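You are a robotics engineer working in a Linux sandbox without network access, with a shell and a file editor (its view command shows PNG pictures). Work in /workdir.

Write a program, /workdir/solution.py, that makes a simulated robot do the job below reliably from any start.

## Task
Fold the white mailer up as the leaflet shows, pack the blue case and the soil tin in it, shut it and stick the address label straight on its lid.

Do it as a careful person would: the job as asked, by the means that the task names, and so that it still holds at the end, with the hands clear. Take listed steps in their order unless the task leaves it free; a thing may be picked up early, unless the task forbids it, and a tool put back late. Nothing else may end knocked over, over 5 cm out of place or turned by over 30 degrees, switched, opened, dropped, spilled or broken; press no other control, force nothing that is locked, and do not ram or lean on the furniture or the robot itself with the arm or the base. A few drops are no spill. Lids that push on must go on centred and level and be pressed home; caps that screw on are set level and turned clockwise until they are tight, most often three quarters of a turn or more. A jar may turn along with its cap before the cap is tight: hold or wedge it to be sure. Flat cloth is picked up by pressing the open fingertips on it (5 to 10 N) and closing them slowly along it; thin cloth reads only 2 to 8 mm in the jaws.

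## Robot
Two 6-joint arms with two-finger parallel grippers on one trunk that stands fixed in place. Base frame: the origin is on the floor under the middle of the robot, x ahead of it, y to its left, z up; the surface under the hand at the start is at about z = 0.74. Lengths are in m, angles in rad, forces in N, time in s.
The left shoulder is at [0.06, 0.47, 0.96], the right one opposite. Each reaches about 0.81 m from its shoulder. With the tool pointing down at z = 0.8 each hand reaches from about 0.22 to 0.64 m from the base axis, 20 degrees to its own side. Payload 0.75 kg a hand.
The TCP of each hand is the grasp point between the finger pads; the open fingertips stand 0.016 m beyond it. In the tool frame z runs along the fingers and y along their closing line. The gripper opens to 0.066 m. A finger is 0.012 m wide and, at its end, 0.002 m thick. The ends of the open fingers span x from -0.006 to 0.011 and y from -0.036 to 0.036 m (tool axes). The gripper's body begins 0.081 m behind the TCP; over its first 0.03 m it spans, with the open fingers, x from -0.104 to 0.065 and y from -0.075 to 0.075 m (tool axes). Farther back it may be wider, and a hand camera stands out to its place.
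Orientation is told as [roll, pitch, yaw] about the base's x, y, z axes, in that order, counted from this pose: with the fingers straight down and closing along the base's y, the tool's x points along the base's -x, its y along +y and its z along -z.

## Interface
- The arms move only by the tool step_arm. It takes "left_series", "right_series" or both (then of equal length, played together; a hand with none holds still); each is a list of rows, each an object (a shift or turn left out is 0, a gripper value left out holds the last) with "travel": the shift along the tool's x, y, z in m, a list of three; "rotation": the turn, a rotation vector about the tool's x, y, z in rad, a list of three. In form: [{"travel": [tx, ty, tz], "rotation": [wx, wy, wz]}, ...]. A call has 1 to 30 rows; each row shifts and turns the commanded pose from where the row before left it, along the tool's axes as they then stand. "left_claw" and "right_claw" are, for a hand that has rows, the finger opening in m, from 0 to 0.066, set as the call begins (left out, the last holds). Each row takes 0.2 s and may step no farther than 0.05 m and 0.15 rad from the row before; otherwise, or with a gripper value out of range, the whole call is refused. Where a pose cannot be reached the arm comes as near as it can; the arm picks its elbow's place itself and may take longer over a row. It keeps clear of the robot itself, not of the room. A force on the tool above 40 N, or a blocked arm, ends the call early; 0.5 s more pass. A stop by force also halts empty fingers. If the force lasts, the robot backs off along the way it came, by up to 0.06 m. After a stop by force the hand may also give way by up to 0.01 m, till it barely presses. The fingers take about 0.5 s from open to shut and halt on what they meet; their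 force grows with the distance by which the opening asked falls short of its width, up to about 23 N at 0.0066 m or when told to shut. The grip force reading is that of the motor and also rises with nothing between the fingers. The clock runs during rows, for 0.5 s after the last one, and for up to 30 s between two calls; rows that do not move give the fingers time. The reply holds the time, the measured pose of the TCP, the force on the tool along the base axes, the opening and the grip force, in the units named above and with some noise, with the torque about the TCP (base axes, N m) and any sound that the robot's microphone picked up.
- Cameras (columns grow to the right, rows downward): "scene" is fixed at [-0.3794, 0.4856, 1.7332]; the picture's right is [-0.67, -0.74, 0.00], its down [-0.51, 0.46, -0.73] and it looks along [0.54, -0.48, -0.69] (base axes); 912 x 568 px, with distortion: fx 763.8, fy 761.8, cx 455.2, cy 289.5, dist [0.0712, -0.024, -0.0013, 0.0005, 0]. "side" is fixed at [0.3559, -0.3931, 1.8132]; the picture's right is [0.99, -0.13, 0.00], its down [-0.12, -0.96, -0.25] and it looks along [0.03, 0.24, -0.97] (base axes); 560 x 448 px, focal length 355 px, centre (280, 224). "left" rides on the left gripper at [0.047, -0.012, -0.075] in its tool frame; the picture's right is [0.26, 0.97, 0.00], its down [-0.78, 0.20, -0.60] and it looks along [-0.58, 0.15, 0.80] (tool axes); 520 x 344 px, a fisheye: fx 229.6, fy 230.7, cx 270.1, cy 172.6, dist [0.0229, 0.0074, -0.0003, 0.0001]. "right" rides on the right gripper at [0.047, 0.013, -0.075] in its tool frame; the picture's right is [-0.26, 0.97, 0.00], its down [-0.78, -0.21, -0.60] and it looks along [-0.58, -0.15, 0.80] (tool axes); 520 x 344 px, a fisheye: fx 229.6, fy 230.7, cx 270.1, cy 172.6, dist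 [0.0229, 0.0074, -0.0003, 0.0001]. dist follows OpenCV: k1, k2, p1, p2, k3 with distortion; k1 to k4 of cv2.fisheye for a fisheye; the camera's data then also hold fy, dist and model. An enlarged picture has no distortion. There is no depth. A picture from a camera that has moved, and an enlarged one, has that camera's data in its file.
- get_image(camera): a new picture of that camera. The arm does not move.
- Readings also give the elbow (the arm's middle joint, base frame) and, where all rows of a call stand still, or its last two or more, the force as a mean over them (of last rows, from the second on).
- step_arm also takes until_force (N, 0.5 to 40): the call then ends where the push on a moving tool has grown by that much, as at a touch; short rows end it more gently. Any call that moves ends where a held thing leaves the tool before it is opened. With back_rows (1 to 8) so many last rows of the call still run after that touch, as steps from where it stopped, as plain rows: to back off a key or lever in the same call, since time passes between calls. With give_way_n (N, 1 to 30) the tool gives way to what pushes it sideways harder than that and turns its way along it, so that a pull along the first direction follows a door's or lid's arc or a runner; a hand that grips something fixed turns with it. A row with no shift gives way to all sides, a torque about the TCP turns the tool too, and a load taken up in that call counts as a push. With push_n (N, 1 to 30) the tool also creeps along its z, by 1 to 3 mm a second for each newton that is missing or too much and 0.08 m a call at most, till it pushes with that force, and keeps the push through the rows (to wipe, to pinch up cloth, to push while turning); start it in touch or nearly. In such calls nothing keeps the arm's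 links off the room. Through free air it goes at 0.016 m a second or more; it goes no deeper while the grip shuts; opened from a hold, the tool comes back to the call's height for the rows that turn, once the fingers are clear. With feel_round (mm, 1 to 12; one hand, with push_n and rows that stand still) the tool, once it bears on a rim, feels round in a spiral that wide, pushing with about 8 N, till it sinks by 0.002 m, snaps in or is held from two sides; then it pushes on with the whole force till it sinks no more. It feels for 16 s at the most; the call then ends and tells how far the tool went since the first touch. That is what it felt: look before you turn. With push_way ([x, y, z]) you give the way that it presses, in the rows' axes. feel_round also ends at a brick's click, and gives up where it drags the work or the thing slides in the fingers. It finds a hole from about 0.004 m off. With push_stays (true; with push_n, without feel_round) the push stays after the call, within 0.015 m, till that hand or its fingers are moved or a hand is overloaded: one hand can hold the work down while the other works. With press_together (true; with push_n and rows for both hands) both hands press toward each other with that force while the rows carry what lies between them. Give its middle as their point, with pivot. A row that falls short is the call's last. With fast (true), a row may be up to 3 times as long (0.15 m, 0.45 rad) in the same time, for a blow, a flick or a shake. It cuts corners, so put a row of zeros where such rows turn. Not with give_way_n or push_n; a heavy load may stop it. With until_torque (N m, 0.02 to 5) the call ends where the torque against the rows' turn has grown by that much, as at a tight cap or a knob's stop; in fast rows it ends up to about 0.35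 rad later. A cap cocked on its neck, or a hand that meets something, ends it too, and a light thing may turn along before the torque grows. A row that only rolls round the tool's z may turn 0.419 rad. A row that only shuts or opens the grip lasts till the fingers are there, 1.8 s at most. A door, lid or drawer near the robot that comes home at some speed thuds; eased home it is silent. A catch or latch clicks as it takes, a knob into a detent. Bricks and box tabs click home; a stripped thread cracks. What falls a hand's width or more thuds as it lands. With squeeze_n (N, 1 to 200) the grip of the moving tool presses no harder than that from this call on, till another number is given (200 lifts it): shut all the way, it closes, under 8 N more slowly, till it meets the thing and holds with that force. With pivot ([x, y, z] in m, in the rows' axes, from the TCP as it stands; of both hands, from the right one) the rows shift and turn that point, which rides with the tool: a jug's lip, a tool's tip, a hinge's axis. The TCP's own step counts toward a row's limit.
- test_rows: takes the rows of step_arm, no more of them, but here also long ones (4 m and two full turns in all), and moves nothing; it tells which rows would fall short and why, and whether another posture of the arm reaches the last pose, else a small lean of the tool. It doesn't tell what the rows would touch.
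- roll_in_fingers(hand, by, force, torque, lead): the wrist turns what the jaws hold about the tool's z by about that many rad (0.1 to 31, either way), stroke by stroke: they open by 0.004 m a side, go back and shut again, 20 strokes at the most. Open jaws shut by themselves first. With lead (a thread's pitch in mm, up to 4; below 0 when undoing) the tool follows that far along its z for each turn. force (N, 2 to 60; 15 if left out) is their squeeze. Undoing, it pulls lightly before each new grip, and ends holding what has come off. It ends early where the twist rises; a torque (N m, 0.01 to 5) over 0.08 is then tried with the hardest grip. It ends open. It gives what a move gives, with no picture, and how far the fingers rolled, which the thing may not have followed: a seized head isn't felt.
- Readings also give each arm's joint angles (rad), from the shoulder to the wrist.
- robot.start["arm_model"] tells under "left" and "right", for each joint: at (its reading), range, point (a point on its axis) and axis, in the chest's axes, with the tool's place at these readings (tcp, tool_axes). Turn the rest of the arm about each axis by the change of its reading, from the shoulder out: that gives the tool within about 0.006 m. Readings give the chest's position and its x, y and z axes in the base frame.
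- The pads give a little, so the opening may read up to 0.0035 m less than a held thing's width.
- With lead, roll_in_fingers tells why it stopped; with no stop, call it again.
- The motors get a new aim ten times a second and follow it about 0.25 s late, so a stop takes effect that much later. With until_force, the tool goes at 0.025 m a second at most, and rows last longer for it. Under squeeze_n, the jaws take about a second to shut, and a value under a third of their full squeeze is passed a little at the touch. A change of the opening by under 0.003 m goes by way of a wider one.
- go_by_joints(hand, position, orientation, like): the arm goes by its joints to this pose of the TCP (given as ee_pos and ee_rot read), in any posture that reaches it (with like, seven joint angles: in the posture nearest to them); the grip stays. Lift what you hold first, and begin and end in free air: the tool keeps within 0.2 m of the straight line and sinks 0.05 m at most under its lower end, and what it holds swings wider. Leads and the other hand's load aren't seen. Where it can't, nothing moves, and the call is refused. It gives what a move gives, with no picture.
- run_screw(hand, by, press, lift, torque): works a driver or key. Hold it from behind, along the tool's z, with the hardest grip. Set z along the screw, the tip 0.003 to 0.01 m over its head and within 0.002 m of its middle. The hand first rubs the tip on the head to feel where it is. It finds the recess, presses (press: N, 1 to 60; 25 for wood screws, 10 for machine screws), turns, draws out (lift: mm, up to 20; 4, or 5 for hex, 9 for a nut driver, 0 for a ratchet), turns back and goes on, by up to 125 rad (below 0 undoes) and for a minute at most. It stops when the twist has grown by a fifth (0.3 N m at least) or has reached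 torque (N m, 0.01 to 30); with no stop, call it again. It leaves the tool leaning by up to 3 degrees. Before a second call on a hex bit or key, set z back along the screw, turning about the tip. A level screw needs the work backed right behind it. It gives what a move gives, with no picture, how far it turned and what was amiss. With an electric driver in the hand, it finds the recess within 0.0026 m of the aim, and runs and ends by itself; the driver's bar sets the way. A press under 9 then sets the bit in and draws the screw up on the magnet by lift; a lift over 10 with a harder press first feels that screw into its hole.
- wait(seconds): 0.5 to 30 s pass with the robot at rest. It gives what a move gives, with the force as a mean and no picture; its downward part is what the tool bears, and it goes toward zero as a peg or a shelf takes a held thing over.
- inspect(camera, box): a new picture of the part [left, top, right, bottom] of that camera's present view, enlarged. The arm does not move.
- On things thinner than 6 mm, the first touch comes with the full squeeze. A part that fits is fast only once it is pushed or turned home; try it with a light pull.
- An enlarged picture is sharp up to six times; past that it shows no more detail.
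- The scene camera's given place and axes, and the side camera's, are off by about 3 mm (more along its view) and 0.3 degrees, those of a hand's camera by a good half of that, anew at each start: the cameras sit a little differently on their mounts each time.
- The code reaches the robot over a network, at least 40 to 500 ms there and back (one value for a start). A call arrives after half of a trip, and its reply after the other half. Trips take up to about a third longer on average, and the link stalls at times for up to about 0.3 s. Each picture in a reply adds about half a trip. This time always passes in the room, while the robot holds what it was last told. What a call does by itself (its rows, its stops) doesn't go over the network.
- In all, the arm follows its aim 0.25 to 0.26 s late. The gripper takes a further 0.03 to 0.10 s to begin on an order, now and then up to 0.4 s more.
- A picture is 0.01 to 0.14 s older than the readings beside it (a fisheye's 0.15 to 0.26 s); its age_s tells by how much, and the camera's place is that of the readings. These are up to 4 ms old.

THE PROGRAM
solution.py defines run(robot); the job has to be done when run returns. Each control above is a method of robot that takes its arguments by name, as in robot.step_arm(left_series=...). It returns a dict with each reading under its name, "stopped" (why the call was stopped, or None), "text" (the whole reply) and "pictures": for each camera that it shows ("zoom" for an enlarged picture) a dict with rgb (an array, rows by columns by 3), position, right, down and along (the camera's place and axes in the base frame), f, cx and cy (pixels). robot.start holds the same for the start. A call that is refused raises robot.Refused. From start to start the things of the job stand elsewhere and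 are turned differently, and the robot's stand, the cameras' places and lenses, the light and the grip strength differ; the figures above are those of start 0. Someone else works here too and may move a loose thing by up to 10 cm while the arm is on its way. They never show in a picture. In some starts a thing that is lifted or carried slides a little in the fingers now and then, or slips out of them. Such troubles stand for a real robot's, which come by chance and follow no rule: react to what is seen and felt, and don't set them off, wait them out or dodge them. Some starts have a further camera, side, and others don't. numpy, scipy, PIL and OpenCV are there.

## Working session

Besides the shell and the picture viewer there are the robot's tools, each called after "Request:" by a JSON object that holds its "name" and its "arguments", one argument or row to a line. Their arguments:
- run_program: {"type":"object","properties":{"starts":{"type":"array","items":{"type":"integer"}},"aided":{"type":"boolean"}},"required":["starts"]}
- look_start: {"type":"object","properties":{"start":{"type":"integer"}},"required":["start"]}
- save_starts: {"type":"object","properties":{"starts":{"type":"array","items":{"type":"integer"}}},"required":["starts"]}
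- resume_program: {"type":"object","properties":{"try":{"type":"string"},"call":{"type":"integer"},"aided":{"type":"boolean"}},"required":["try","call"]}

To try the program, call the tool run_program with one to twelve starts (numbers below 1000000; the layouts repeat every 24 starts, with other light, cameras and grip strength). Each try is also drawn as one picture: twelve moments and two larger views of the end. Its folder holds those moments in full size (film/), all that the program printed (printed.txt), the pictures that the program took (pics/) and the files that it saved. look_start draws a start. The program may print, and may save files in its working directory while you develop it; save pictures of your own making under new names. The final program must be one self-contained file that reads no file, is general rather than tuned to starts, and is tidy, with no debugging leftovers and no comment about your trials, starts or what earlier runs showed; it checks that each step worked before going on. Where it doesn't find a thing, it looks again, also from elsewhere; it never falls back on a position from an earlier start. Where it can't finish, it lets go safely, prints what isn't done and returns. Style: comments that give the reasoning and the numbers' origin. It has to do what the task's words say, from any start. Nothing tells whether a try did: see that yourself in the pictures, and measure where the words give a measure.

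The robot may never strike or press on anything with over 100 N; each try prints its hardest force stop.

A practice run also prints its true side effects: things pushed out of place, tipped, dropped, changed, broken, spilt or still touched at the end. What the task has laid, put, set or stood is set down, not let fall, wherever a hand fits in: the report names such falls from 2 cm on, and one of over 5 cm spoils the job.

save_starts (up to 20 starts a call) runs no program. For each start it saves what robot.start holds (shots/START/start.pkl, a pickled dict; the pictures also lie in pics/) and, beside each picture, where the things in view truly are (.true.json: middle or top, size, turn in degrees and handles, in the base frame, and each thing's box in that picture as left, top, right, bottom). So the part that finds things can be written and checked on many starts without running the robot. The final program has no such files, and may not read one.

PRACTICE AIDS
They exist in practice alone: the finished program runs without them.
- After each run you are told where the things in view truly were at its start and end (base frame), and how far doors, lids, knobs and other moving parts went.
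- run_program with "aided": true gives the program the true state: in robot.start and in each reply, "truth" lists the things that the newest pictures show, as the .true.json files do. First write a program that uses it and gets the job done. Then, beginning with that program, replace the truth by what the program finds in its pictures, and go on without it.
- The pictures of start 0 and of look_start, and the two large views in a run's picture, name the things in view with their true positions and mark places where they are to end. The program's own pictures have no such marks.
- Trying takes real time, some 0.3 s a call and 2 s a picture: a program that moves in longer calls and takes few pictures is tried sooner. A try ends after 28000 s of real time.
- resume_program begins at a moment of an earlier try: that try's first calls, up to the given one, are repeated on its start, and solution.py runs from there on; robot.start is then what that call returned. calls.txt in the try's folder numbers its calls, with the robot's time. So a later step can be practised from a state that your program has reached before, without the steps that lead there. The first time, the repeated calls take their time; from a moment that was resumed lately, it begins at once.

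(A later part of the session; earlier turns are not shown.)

```bash
cd /workdir; cat src/p6*.py
```

```text
# ---------------------------------------------------------------------------------------------
# Folding the tray. Places are in the mailer's frame and follow from the blank's outline.
# ---------------------------------------------------------------------------------------------

# A flap that lies on the table: the place on its crease where it is worked, the way and the
# distance to its edge, the side for the gripper's bulky mount, and the way the hand may slant.
Flap = namedtuple("Flap", "name hinge out length bulk aside")
FRONT = {s: Flap("front", np.array([42 * s, -59, 1.5]), -Y, 58.3, s * X, s * X) for s in SIDES}
BACK_EAR = {s: Flap(("back ear", s), np.array([90 * s, 82, 1.5]), s * X, 56.3, Y, -Y) for s in SIDES}
INNER = {s: Flap(("inner", s), np.array([158 * s, 0, 1.5]), s * X, 58.0, Y, -Y) for s in SIDES}


def lean(side, out=0, forward=0, closing=X, bulk=-Y):
    """Tool axes for fingers that point down, with the hand leaning out to its side and forward."""
    return turn(X, forward) @ turn(Y, side * out) @ tool(-Z, closing, bulk)


def on(rig, panel, point, angles=None):
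    """A panel's frame at a point of it, as it stands or with some creases at other angles."""
    return rig.mailer.but(angles or {}).folds()[panel] @ Pose(point)


def hover(move, height=70):
    return move.hand.to(move.poses[0] + height * Z, claw=move.claw)


def press(rig, *moves):
    """Down onto the card: quickly to 8 mm over it, then gently until the hands push as told."""
    rig.go(*[hover(move, 8) for move in moves])
    rig.go(*moves, step=4, hold=1)
    # Where the card lies lower than reckoned, a hand has spent some of its push on the way there.
    sunk = {move.hand: rig.goal(move.hand).p[2] - rig.where(move.hand).p[2] for move in moves if move.push}
    if max(sunk.values(), default=0) > 1.5:
        rig.go(*[hand.to(rig.goal(hand) + -depth * Z) for hand, depth in sunk.items() if depth > 0], hold=1)


def lift(rig, *hands, height=75):
    rig.go(*[hand.to(rig.goal(hand) + 10 * Z, rig.goal(hand) + height * Z, push=ZERO) for hand in hands])


def grasp(rig, *moves):
    """Along the fingers onto the card, and shut."""
    rig.arrive(*[move.hand.to(*move.poses) for move in moves], step=18, within=3)
    rig.go(*[move.hand.to(claw=0) for move in moves], hold=3, squeeze=200)
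    # The pads give, so 3 mm of card read about 1.8 mm and empty jaws 0.
    rig.require(all(move.hand.gap > 0.8 for move in moves), "the fingers missed the card")


def holding(rig, side, x, y, gap, force=12):
    """A crease is stronger than the blank is heavy, so the idle hand pins the floor to the table."""
    R = lean(side, 27, closing=Y, bulk=side * X)
    return rig.hands[side].to(fingertip((x, y, CARD), R, ZERO, gap), claw=gap, push=-force * Z)


def across(flap, tilt, slant):
    """Tool axes with the jaws across a flap, leaning toward its edge and, off the mount, along it."""
    return turn(np.cross(Z, flap.out), tilt) @ turn(np.cross(Z, flap.aside), slant) @ tool(-Z, flap.out, flap.bulk)


def prise(rig, side, flap, slant=0, pinch=6.5):
    """Lifts a flap's edge off the table, where no finger gets under it.

    One fingertip presses just inside the crease. The other pinches the 3 mm edge against it, and
    the hand tips over the pressing one. A tilt of 2.8 degrees over the 68 mm between the tips lets
    the second just touch the table; further tries vary it. A stiffer crease needs a harder `pinch`,
    and the first tip has to press harder still, or it slides. The flap comes to rest about 10 mm up.
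    """
    hand = rig.hands[side]
    tilt, pinch = 2.8 + (0, -0.5, 0.6, -1)[rig.attempt % 4], pinch + rig.attempt
    heel = flap.hinge + (flap.length - 63) * flap.out + 1.5 * Z

    def at(gap, raised=0):
        return fingertip(heel, across(flap, tilt - raised, slant * raised / 36), -flap.out, gap)

    pressing = partial(hand.to, push=-(3.5 + 1.15 * pinch) * Z, contact=at(62).inverse()(heel))
    rig.approach(hand.to(at(66) + 40 * Z, claw=66))
    rig.go(hand.to(at(66) + 4 * Z), step=12)
    rig.go(pressing(at(66)), step=2, hold=1)
    rig.go(pressing(at(57), claw=40), step=2, hold=4, squeeze=pinch)
    rig.go(pressing(*[at(57, raised) for raised in sweep(0, 36, 6)]))
    caught = hand.gap > 46
    rig.go(hand.to(at(57, 36) + 3 * Z, claw=min(hand.gap + 8, 66), push=ZERO), hold=1, squeeze=200)
    rig.go(hand.to(at(57, 36).back(25) + 13 * Z, at(66) + 55 * Z), step=15)
    rig.require(caught, "the edge slipped from the fingertip")
    rig.expect({flap.name: 10})


def fold_over(rig, flap, holder, most, dwell, slant=0, last_tilt=25, stiffness=0):
    """Gets a fingertip under a prised flap and sweeps it over to the angle `most`.

    `stiffness` is the crease's, in N mm per degree of its elastic bend. The soft arms are told the
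    force that this gives, and the holder most of its counterpart, so that the blank stays put.
    """
    hand, radius = rig.hands[-holder.hand.side], flap.length - 13

    def at(angle, gap, beyond=0):
        # Up to 60 degrees the tip keeps 9 mm inside the flap's edge and 11 mm under it.
        place = flap.length * polar(flap.out, Z, angle) + (beyond - 9) * flap.out - 11 * Z
        place = flap.hinge + (place if angle <= 60 else radius * polar(flap.out, Z, angle) + beyond * flap.out)
        tilt = np.interp(angle, (90, most), (10, last_tilt))
        return fingertip(np.maximum(place, (-np.inf, -np.inf, 1.5)), across(flap, tilt, slant), flap.out, gap)

    def push(poses, angle, gap, share=1, **options):
        force = share * stiffness * (9 + 0.42 * angle) / radius * polar(Z, -flap.out, angle)
        rig.go(hand.to(*poses, claw=gap, push=force), holder.hand.to(push=holder.push - 0.6 * force * (1, 1, 0)),
               ramp=True, **options)

    first = np.clip(rig.mailer[flap.name], 10, 80)
    rig.approach(hover(holder), hand.to(at(first, 50, 16) + 60 * Z, claw=50))
    press(rig, holder)
    press(rig, hand.to(at(first, 50, 16)))
    if first < 50:
        push([at(a, 50) for a in (first, *sweep(first, 50, 10))], 50, 50, step=9)
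    push([at(a, 50) for a in sweep(max(first, 50), 90, 10)], 90, 50, step=9)
    # Past upright the jaws narrow, to keep the leading finger off the floor.
    push([at(a, 26) for a in (95, *sweep(95, 125, 12))], 125, 26, step=12)
    push([at(a, 26) for a in sweep(125, most, 10)], most, 26, step=10, hold=2)
    if dwell:
        rig.wait(dwell)
    push([at(a, 26) for a in sweep(most, 75, 15)], 75, 26, share=0, step=18)
    rig.expect({flap.name: 84})
    rig.go(hand.to(at(75, 26, 12) + 40 * Z))
    lift(rig, holder.hand)


def fold_back_ear(rig, s):
    holder = rig.hands[-s].to(Pose((-72 * s, 20, 3.5), lean(-s, 22, bulk=Y)), claw=0, push=-9 * Z)
    fold_over(rig, BACK_EAR[s], holder, most=165, dwell=0)


def fold_front(rig, s):
    """The ears' roots meet the floor at 144 degrees; a long dwell makes up for the smaller bend."""
    fold_over(rig, FRONT[s], holding(rig, -s, -40 * s, 16, 10, 18), most=138, dwell=15, slant=12, last_tilt=14, stiffness=4.9)


def fold_front_ear(rig, s):
    """A push would only tip the standing wall, so the ear is gripped from above and twisted in."""
    hand, holder, first = rig.hands[s], holding(rig, -s, -25 * s, 50, 30), rig.mailer["front ear", s]

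    def at(angle):
        return about(np.array([90 * s, -62, 0]), Z, s * angle) @ Pose((132 * s, -62, 36), tool(-Z, Y, s * X))

    rig.approach(hover(holder), hand.to(at(first) + 50 * Z, claw=30))
    press(rig, holder)
    grasp(rig, hand.to(at(first)))
    rig.go(hand.to(*[at(a) for a in sweep(first, 150, 7.5)]), swing=8, hold=15)
    rig.go(hand.to(*[at(a) for a in sweep(150, 88, 7.8)]), swing=8)
    rig.go(hand.to(claw=20), hold=1)
    rig.expect({("front ear", s): 85})
    lift(rig, hand, height=55)
    lift(rig, holder.hand, height=100)


def raise_back(rig, s):
    """A hand cranks the back wall up by the ear on its side, and keeps hold of it.

    This wall carries the lid and cannot be overfolded, so it has to be held until the first side
    wall locks it. Up to 45 degrees the hand turns with the wall. Then it would meet the robot, so
    the grip is eased and the ear pivots between the pads.
    """
    hand, ear = rig.hands[s], ("back ear", s)
    holder = rig.hands[-s].to(Pose((-32 * s, 0, 3.5), lean(-s, 17, 10)), claw=0, push=-17 * Z)

    def at(angle):
        forward = np.interp(angle, (0, 45, 88), (-8, 37, 25))
        return (on(rig, ear, (127.5 * s, 97.5, 1.5), {"back": angle, ear: 83})
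                @ Pose(R=turn(Y, 90 * s) @ lean(s, 0, forward - angle)))

    def crank(start, end, force):
        force = force * polar(Z, -Y, end + 45)
        rig.go(hand.to(*[at(a) for a in sweep(start, end, 8)], push=force),
               holder.hand.to(push=holder.push - 0.7 * force * Y), step=6, ramp=True)

    angle = np.clip(rig.mailer["back"], 0, 60)
    rig.approach(hover(holder, 85), hand.to(at(angle).back(50), claw=36))
    press(rig, holder)
    grasp(rig, hand.to(at(angle)))
    # The crease's 350 N mm act on a lever of 54 mm; while the grip is rigid, it bears a third of them.
    for end, force in ((12, 4.4), (45, 4.4), (66, 6.5), (88, 5.5)):
        if end == 66:
            rig.go(hand.to(claw=0), squeeze=11, hold=2)
        if end > angle:
            crank(angle, end, force)
            angle = end
    rig.expect({"back": 87, ear: 84})
    for _ in range(4):
        rig.look("back")
        if abs(rig.mailer["back"] - 87) < 3:
            break
        angle += np.clip(87 - rig.mailer["back"], -8, 8)
        rig.go(hand.to(at(angle)), step=4, hold=1)
    rig.require(78 < rig.mailer["back"] < 96, "the back wall did not come up")
    # The hand stays where it truly is, or it would drag the mailer off when the other lets go.
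    rig.go(hand.to(Pose(rig.where(hand).p, rig.goal(hand).R), claw=0), squeeze=200, hold=2)
    start = rig.goal(holder.hand)
    rig.go(holder.hand.to(start + 10 * Z, start + (-12 * s, -5, 66), start + (-130 * s, -15, 80), push=ZERO),
           hand.to(push=-6 * Z), ramp=True)
    # Turned in a little, the ear no longer pivots.
    rig.go(hand.to(about(np.array([90 * s, 59, 0]), Z, -12 * s) @ rig.goal(hand)), hold=2)
    rig.expect({ear: 95})
    rig.look()


def roll(rig, s):
    """Rolls a side wall up, over the ears and down again, until its two tabs click into the floor.

    A first sweep with the outer fingertip bends all three creases. In a second, the inner one
    hooks the wall's edge and draws it down while the outer finger backs the wall, and the jaws
    squeeze it upright low down, where they have the most leverage.
    """
    hand, clicks = rig.hands[s], rig.clicks

    def at(x, z, out, toward=0, gap=0, y=-18):
        return fingertip((s * x, y, z), lean(s, out, max(5, 14 + y / 2)), toward * s * X, gap)

    def outer(gap, out, *places, push=None):
        return hand.to(*[at(x, z, out, 1, gap) for x, z in places], claw=gap, push=push)

    def inner(gap, out, *places):
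        return hand.to(*[at(x, z, out, -1, gap) for x, z in places], claw=gap)

    def first_sweep():
        rig.approach(outer(50, 10, (223, 80)))
        press(rig, outer(50, 10, (223, 1.5)))
        rig.go(outer(50, 10, (210, 2), (203, 18), (194, 30), (178, 50)), step=9)
        rig.go(outer(50, 10, (158, 66), (130, 77), (102, 81)), step=12)
        # Of the two creases at the top only the weaker would give, unless the push comes close to
        # them: there the lower one has half as much leverage again.
        rig.go(outer(60, 20, (88, 79), (79, 74), (73, 66), push=(-2 * s, 0, -3)), step=6, hold=4, ramp=True)
        rig.go(outer(60, 20, (85, 95), (115, 135), (200, 140), push=ZERO))
        rig.go(inner(66, 20, (160, 125), (155, 82)))
        rig.go(inner(66, 20, (120, 85), (85, 88), (62, 84), (50, 74)), step=12)

    def gather():
        """A wall that has sprung open again is only pushed back upright."""
        rig.approach(outer(66, 30, (160, 100)))
        rig.go(outer(66, 30, (160, 45)))
        rig.go(outer(66, 30, (100, 45)), step=10)

    def tuck_in():
        for gap, out, x, z in ((58, 18, 46, 60), (52, 12, 48, 46), (44, 5, 55, 33), (38, 0, 59, 20), (32, 0, 65, 12)):
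            rig.go(inner(gap, out, (x, z)), step=7)
        rig.go(hand.to(at(88, 13, 0), claw=0), step=3, hold=2, squeeze=200)
        rig.expect({**rolled_wall(s), ("front ear", s): 90, ("back ear", s): 90, "front": 84})
        # Under a lighter squeeze the fingers wipe the inner wall down, so that the tabs catch in the slots.
        rig.go(hand.to(claw=0), squeeze=13, hold=1)
        rig.go(hand.to(at(89, 7, 0), push=-17 * Z), step=1, hold=2, ramp=True)
        rig.go(hand.to(at(89, 9, 0), claw=14, push=ZERO), hold=2, squeeze=200)
        rig.go(hand.to(at(89.5, 72, 0), claw=22), step=25)

    for attempt in range(3):
        (gather if attempt or rig.mailer["inner", s] > 50 else first_sweep)()
        tuck_in()
        for y, force in ((-18, 10), (-31, 14), (15, 14)):
            if rig.clicks < clicks + 2:
                rig.go(hand.to(at(88, 70, 0, y=y), claw=3), hold=1)
                rig.go(hand.to(at(88, 60, 0, y=y), push=-force * Z), step=3, hold=2)
                rig.go(hand.to(at(88, 75, 0, y=y), push=ZERO))
        if rig.clicks > clicks:
            return
        rig.expect(side_wall(s, 52, 33, 73))
    rig.expect(rolled_wall(s))


def side_grip(rig, s, forward=5):
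    """Where a hand grips a rolled side wall to hold the tray."""
    return rig.hands[s].to(Pose((89.5 * s, -18, 38), lean(s, 0, forward)), claw=28)


def hold_side(rig, move):
    grasp(rig, move)
    rig.go(move.hand.to(push=-8 * Z), hold=1)


def let_go(rig, hand, gap=28, back=50):
    rig.go(hand.to(claw=gap, push=ZERO), hold=2, squeeze=200)
    rig.go(hand.to(rig.goal(hand).back(back)), step=20)


def open_sides(rig):
    return [s for s in SIDES if rig.mailer["outer", s] < 82]


def roll_first(rig, s):
    raise_back(rig, -s)
    roll(rig, s)
    let_go(rig, rig.hands[-s], back=60)
    rig.expect({"back": 84, ("back ear", -s): 86})


def roll_second(rig):
    s = open_sides(rig)[0]
    holder = side_grip(rig, -s)
    rig.approach(hover(holder, 45))
    hold_side(rig, holder)
    roll(rig, s)
    let_go(rig, holder.hand)
```

```bash
cd /workdir; cat src/p7*.py
```

```text
# ---------------------------------------------------------------------------------------------
# Packing, shutting and labelling
# ---------------------------------------------------------------------------------------------

def find(rig, thing, hands=()):
    """Looks for a loose thing where it was last seen, then farther round with all cameras."""
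    centre = thing.frame.p
    for span in (60, 180):
        views = [rig.zoom(name, centre + block((-span, span), (-span, span), (0, 20))) for name in rig.wide]
        views = [view for view in views if view] + [rig.picture(hand.name) for hand in hands]
        score, frame = spot(views, thing, centre, span, centre[2])
        if score > 0.42:
            if thing is not rig.label:
                frame = spot(views, thing, frame.p, 20, support(rig, frame.p))[1]
            thing.frame = frame
            return
    raise Setback(f"the {thing.name} is not to be seen where it was")


def support(rig, place):
    """The height of what lies under a place: the mailer's floor, the board or the table."""
    if (np.abs(rig.mailer.frame().inverse()(place)[:2]) < (85, 58)).all():
        return CARD
    return BOARD if rig.ground.above(place * (1, 1, 0)) < 0 else 0.0


def berth(rig, thing):
    """Where a thing goes in the tray, and tool axes that can put it there.

    The wings and the tuck flap need the 15 mm along the side and front walls. The case lies in
    front, so that the gripper's rail clears the standing lid; over the tin the hand leans forward.
    """
    if thing is rig.case:
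        return Pose((0, -18, CARD)), [lean(1, out, closing=Y, bulk=s * X) for out in (20, 10, 30) for s in (-1, 1)]
    return Pose((22, 27, CARD)), [lean(1, 0, forward) for forward in (22, 30)]


def choose_grip(rig, thing):
    """The hand's pose on a thing, and relative to it, that is reached best at both ends of the way."""
    hand, (target, axes) = rig.hands[1], berth(rig, thing)
    other = cKDTree((rig.tin if thing is rig.case else rig.case).points())
    tray, options = cKDTree(rig.mailer.points()), []
    for R, yaw, tip in itertools.product(axes, range(0, 360, 15 if thing.round else 180), (0, -12, 12, -24, 24)):
        grip = fingertip(5 * Z, R, ZERO, 0)
        # Tipping the jaws sideways is a last resort; the thing then rights itself between them.
        pose = thing.frame @ flat(0, 0, yaw) @ Pose(abs(tip) / 3 * Z, turn(np.cross(R[:, 1], Z), tip)) @ grip
        body = pose(gripper_points(thing.size[1] + 16))
        room = min(other.query(body)[0].min(), tray.query(body)[0].min(), rig.ground.above(pose(GRIPPER)).min(), 10)
        reach = min(hand.leeway(stack([pose, pose + 70 * Z, rig.frame @ target @ grip + 80 * Z])).min(), 20)
        options.append((reach + 10 * min(reach, 0) + 3 * room - abs(tip), pose, grip))
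    return max(options, key=lambda option: option[0])[1:]


def pick_up(rig, thing):
    """The right hand takes the case or the tin and brings it beside the tray, low over the table."""
    hand = rig.hands[1]
    for _ in range(4):
        seen, pose = thing.frame.p, rig.frame.inverse() @ choose_grip(rig, thing)[0]
        rig.fly(hand, pose + 70 * Z, claw=66)
        find(rig, thing, [hand])
        if np.linalg.norm(thing.frame.p - seen) < 15:
            break
    pose, thing.grip = choose_grip(rig, thing)
    pose = rig.frame.inverse() @ pose
    rig.fly(hand, pose + 35 * Z, claw=min(thing.size[1] + (8 if thing.frame.p[2] == CARD else 24), 66))
    rig.arrive(hand.to())
    rig.go(hand.to(pose), step=12, hold=1)
    rig.go(hand.to(claw=0), hold=4, squeeze=200)
    rig.require(abs(hand.gap + 1.5 - thing.size[1]) < 4, f"the fingers missed the {thing.name}")
    rig.load = Load(hand, thing, hand.goal, hand.goal.inverse()(thing.points()))
    lift(rig, hand, height=30)


def set_down(rig, thing):
    hand, (target, axes) = rig.hands[1], berth(rig, thing)
    pose = target @ (thing.grip or fingertip(5 * Z, axes[0], ZERO, 0))
    rig.approach(hand.to(pose + 80 * Z))
    rig.require(hand.gap > thing.size[1] - 6, f"the {thing.name} has left the fingers")
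    press(rig, hand.to(pose, push=-2 * Z))
    rig.load, thing.frame = None, rig.frame @ target
    rig.go(hand.to(claw=thing.size[1] + 6, push=ZERO), hold=3)
    lift(rig, hand, height=80)


def check_packed(rig, thing):
    if thing.frame.p[2] == CARD:
        hand = rig.hands[1]
        rig.fly(hand, Pose((30, -10, 130), lean(1, 10, 20, bulk=Y)), claw=66)
        find(rig, thing, [hand])
        target = berth(rig, thing)[0]
        thing.placed = (np.abs((rig.frame.inverse() @ thing.frame).p - target.p) < (18, 9, 1)).all()


def crease_tuck(rig):
    """The right hand grips the tuck flap from the side and twists it to 110 degrees."""
    hand, holder, first = rig.hands[1], side_grip(rig, -1, forward=15), rig.mailer["tuck"]

    def at(angle):
        return on(rig, "tuck", (50, 269.5, 1.5), {"tuck": angle}) @ Pose(R=tool(-X, Z, -Y))

    rig.approach(hover(holder, 45), hand.to(at(first).back(60), claw=40), creases=["lid"])
    hold_side(rig, holder)
    grasp(rig, hand.to(at(first)))
    rig.go(hand.to(*[at(a) for a in sweep(first, 110, 7.5)]), swing=8, hold=5)
    rig.go(hand.to(*[at(a) for a in sweep(110, 58, 7.5)]), swing=8)
    rig.expect({"tuck": 54})
    let_go(rig, hand, 24, 70)
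    let_go(rig, holder.hand)


def wing_grip(rig, s, angle):
    """From above and outside, so that the hand clears the lid while it turns the wing in."""
    return (on(rig, ("wing", s), (119.5 * s, 192, 1.5), {("wing", s): angle})
            @ Pose(R=tool(polar(-Y, -s * X, 41), Z, -s * X)))


def crease_wing(rig, s):
    """Twists a wing in as far as the wrist goes, then squeezes it flat on the lid and stays.

    It has to spring back to more than square to slip in beside the side wall. The other hand
    holds the lid meanwhile, and is told the counterpart of the push.
    """
    hand, other, wing = rig.hands[s], rig.hands[-s], ("wing", s)
    if rig.mailer[wing] < 45:
        grasp(rig, hand.to(wing_grip(rig, s, rig.mailer[wing])))
        rig.go(hand.to(*[wing_grip(rig, s, a) for a in sweep(rig.mailer[wing], 108, 7.5)]), swing=8, hold=8)
        rig.go(hand.to(*[wing_grip(rig, s, a) for a in sweep(108, 58, 7.5)]), swing=8)
        rig.expect({wing: 57})
        let_go(rig, hand, 24, 60)
    lid, first = on(rig, "lid", ZERO).R, rig.mailer[wing]

    def axes(yaw):
        return lid @ turn(Y, s * yaw) @ tool(polar(-s * X, -Y, 25), Z, Y)

    def at(angle, gap=42, yaw=12):
        """The front fingertip on the wing's outside; the other finger passes behind the lid."""
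        return Pose(on(rig, wing, (112.5 * s, 179, 0), {wing: angle}).p, axes(yaw)) @ Pose(
            -np.sign(axes(yaw)[:, 1] @ lid[:, 2]) * (gap / 2 + 1) * Y)

    def push(poses, force, gap, **options):
        rig.go(hand.to(*poses, claw=gap, push=-s * force * X), other.to(push=0.8 * s * force * X), ramp=True, **options)

    rig.fly(hand, at(first) + (45 * s, 0, 15), claw=42)
    rig.arrive(hand.to(at(first) + 10 * s * X))
    push([at(a) for a in (first, *sweep(first, 120, 12))], 5, 42, step=7)
    push([at(130, 30, 6)], 5, 30, hold=1)
    push([at(142, 22, 6)], 3, 22, hold=1)
    push([Pose(on(rig, "lid", (52 * s, 179, 4.5)).p, axes(0))], 0, 0, hold=4)
    rig.require(hand.gap > 3.5, "the wing slipped from the fingers")
    rig.expect({wing: 172})
    rig.wait(2)


def crease_wings(rig):
    hands = rig.hands
    grips = {s: wing_grip(rig, s, rig.mailer["wing", s]) for s in SIDES}
    rig.approach(*[hands[s].to(grips[s].back(60), claw=40) for s in SIDES])
    grasp(rig, hands[-1].to(grips[-1]))
    crease_wing(rig, 1)
    if rig.mailer["wing", -1] >= 45:
        let_go(rig, hands[-1], 24, 60)
    crease_wing(rig, -1)
    # The jaws open wide and forward, for the wings spring out between them.
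    front = on(rig, "lid", ZERO).R[:, 2]
    rig.go(*[hand.to(rig.goal(hand) + 22 * front, claw=66, push=ZERO) for hand in hands.values()], hold=2)
    rig.expect({("wing", s): 98 for s in SIDES})
    rig.go(*[hand.to(rig.goal(hand) + 48 * s * X, rig.goal(hand) + (100 * s, 0, 30)) for s, hand in hands.items()], step=20)


def behind_lid(rig, angle, height, off=0):
    """The left fingertips on the lid's outside, `height` above its crease, coming from the left."""
    return Pose(on(rig, "lid", (-32, 117 + height, -off), {"lid": angle}).p, tool((0.72, -0.2, -0.66), (0, -0.85, 0.5), Z))


def crease_lid(rig):
    """A first bend softens the lid's crease, which would otherwise push the tray about."""
    hand, first = rig.hands[-1], rig.mailer["lid"]
    holder = rig.hands[1].to(fingertip((89.5, 10, 60), lean(1, 40, closing=Y, bulk=X), ZERO, 20), claw=20, push=-10 * Z)
    rig.approach(hand.to(behind_lid(rig, first, 50, 30), claw=0), hover(holder, 40))
    press(rig, holder)
    for angle in sweep(first, 50, 25):
        force = 4 * on(rig, "lid", ZERO, {"lid": angle}).R[:, 2]
        rig.go(hand.to(behind_lid(rig, angle, 50), push=force), holder.hand.to(push=holder.push - 0.7 * force * Y),
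               step=6, ramp=True)
    rig.go(hand.to(behind_lid(rig, 20, 50, 15), push=ZERO), holder.hand.to(push=holder.push), step=10, ramp=True)
    rig.expect({"lid": 22})
    rig.go(holder.hand.to(rig.goal(holder.hand) + (10, 0, 15), rig.goal(holder.hand) + (60, 0, 50), push=ZERO))


def shut(rig):
    """The right fingertips steer the tuck flap, and by it the lid, in behind the front wall.

    The left ones follow the lid near its crease, keep the tray from sliding and press it home.
    """
    hand, other = rig.hands[1], rig.hands[-1]
    first, rest = rig.mailer["lid"], rig.mailer["tuck"]

    def flap(lid, tuck):
        return on(rig, "tuck", (-15, 271.5, -2), {"lid": lid, "tuck": tuck}).p

    def force(lid, tuck):
        """The push that balances both creases, at 5.8 N mm per degree of elastic bend."""
        levers = [flap(lid, tuck) - on(rig, name, (0, y, 1.5), {"lid": lid}).p for name, y in (("lid", 117), ("tuck", 231.5))]
        moments = 5.8 * np.array([0.6 * min(lid - first, 9 + 0.42 * lid), tuck - rest])
        return np.r_[0, np.linalg.solve([(-lever[2], lever[1]) for lever in levers], moments)]

    def axes(forward):
        return lean(1, 22 - 0.4 * forward, forward)

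    rig.approach(hand.to(Pose(flap(first, rest) + 40 * Z, axes(5)), claw=0),
                 other.to(behind_lid(rig, first, 25) + (-20, 25, 50), claw=0))
    rig.arrive(hand.to(Pose(flap(first, rest) + 8 * Z, axes(5))), other.to(behind_lid(rig, first, 25, 8)))
    # Each stage: angles of lid and tuck flap to pass through, the right hand's lean, the left one's push.
    for path, forward, backing in (([(first, rest), (first + 8, 62), (first + 14, 75)], 10, 1), ([(48, 88), (54, 97)], 18, 3),
                                   ([(62, 101)], 25, 4), ([(70, 101)], 25, 5), ([(76, 100)], 25, 5)):
        path = [(max(lid, first), max(tuck, rest)) for lid, tuck in path]
        inward = on(rig, "lid", ZERO, {"lid": path[-1][0]}).R[:, 2]
        rig.go(hand.to(*[Pose(flap(*angles), axes(forward)) for angles in path], push=force(*path[-1])),
               other.to(*[behind_lid(rig, lid, 25, 5) for lid, _ in path], push=backing * (inward - 0.3 * Y)),
               step=6, ramp=True)
        rig.expect(dict(zip(("lid", "tuck"), path[-1])))
    start = rig.goal(hand)
    rig.go(hand.to(start + (0, -15, 3), start + (0, -35, 25), push=ZERO),
           other.to(behind_lid(rig, 80, 25), push=(0, -2, -12)), ramp=True, step=8)
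    rig.expect({"lid": 98, "tuck": 82})
    rig.go(other.to(rig.goal(other) + (-60, 0, 80), push=ZERO), hand.to(rig.goal(hand) + (40, 0, 50)))


def square_up(rig):
    """Front and back still lean out by 6 degrees. Pushed upright, they stay by the ears' friction."""
    def at(s, y, z=45):
        return Pose((0, -s * y, z), lean(1, 22, 8) if s > 0 else lean(-1, 28, -10, bulk=Y))

    hands = rig.hands
    rig.approach(*[hand.to(at(s, 85, 100), claw=0) for s, hand in hands.items()])
    rig.arrive(*[hand.to(at(s, 80)) for s, hand in hands.items()])
    rig.go(*[hand.to(at(s, 67), push=8 * s * Y) for s, hand in hands.items()], step=2, hold=4, ramp=True)
    rig.expect({"front": 90, "back": 89, "lid": 93, "tuck": 87})
    rig.go(*[hand.to(at(s, 85, 47), push=ZERO) for s, hand in hands.items()], step=5, ramp=True)
    lift(rig, *hands.values(), height=55)
    rig.squared = True


# The left hand takes the label by the near left corner of the end that stands over the feeder,
# with one finger under it. The fingers point along its width, 30 degrees down.
LABEL_GRIP = Pose((-22, -37, -2), tool(polar(polar(X, Y, 3), -Z, 30), Z, Y))
LID_TOP = 59.5


def fetch_label(rig):
    hand, label = rig.hands[-1], rig.label

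    def at(x=0, y=0, z=0):
        return rig.frame.inverse() @ label.frame @ (LABEL_GRIP + (x, y, z))

    for _ in range(4):
        seen = label.frame.p
        rig.fly(hand, at(-40, 0, 45), claw=22)
        find(rig, label, [hand])
        if np.linalg.norm(label.frame.p - seen) < 15:
            break
    rig.arrive(hand.to(at(-40, 0, 45), at(-35)))
    rig.go(hand.to(at()), step=10, hold=1)
    rig.go(hand.to(claw=0), hold=4, squeeze=200)
    rig.load = Load(hand, label, hand.goal, LABEL_GRIP.inverse()(block((-35, 35), (-43, 43), (-40, 0))))
    rig.go(hand.to(at(0, -10, 10)), step=4)         # peeled toward the free end
    rig.go(hand.to(at(0, -20, 60)), step=8)


def lay_label(rig):
    """The label hangs at 38 degrees. Its low edge touches first, and the hand unrolls it from there."""
    hand = rig.hands[-1]
    holder = rig.hands[1].to(Pose((22, 0, LID_TOP), lean(1, 20, 5)), claw=0, push=-4 * Z)

    def at(x, y, z):
        return LABEL_GRIP + (x + 4, y - 2, z + 2 + LID_TOP)

    rig.approach(hand.to(at(11, 0, 65)), holder.hand.to(holder.poses[0] + (70, 0, 60), claw=0))
    rig.arrive(hand.to(at(11, 0, 50)))
    rig.go(hand.to(at(11, 0, 36), at(6, 0, 25), at(2.5, 0, 15), at(0, 0, 6)), step=4, hold=1)
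    rig.go(hover(holder, 40))
    press(rig, holder)
    rig.load = None
    rig.go(hand.to(at(0, 0, 8), claw=10), hold=2)
    rig.go(hand.to(at(-10, -6, 8), at(-30, -15, 12), at(-60, -15, 40)), step=8)
    lift(rig, holder.hand, height=50)


def check_labelled(rig):
    """The label is as white as the lid; its print shows that it lies there."""
    area = rig.frame(grid(np.arange(-30, 30), np.arange(-38, 38), [LID_TOP]))
    view = rig.zoom("scene", area)
    white = view.sample(area, view.white)[0]
    rig.label.placed = np.mean(white < 0.7 * np.nanpercentile(white, 80)) > 0.04


def wipe_label(rig):
    """Opening the pressed fingers wipes outward from the middle, and does not drag the mailer."""
    hand = rig.hands[-1]
    lanes = [Pose((0, y, LID_TOP), lean(-1, 0, 8)) for y in (0, 12, 24, 36, -12, -24, -36)]
    rig.approach(hand.to(lanes[0] + 40 * Z, claw=0))
    for lane in lanes:
        rig.go(hand.to(lane + 8 * Z, claw=0), hold=2)
        rig.go(hand.to(lane, push=-4 * Z), step=4, hold=1)
        rig.go(hand.to(claw=66), hold=2)
        rig.go(hand.to(lane + 10 * Z, push=ZERO))
    lift(rig, hand, height=40)
    rig.wiped = True
```

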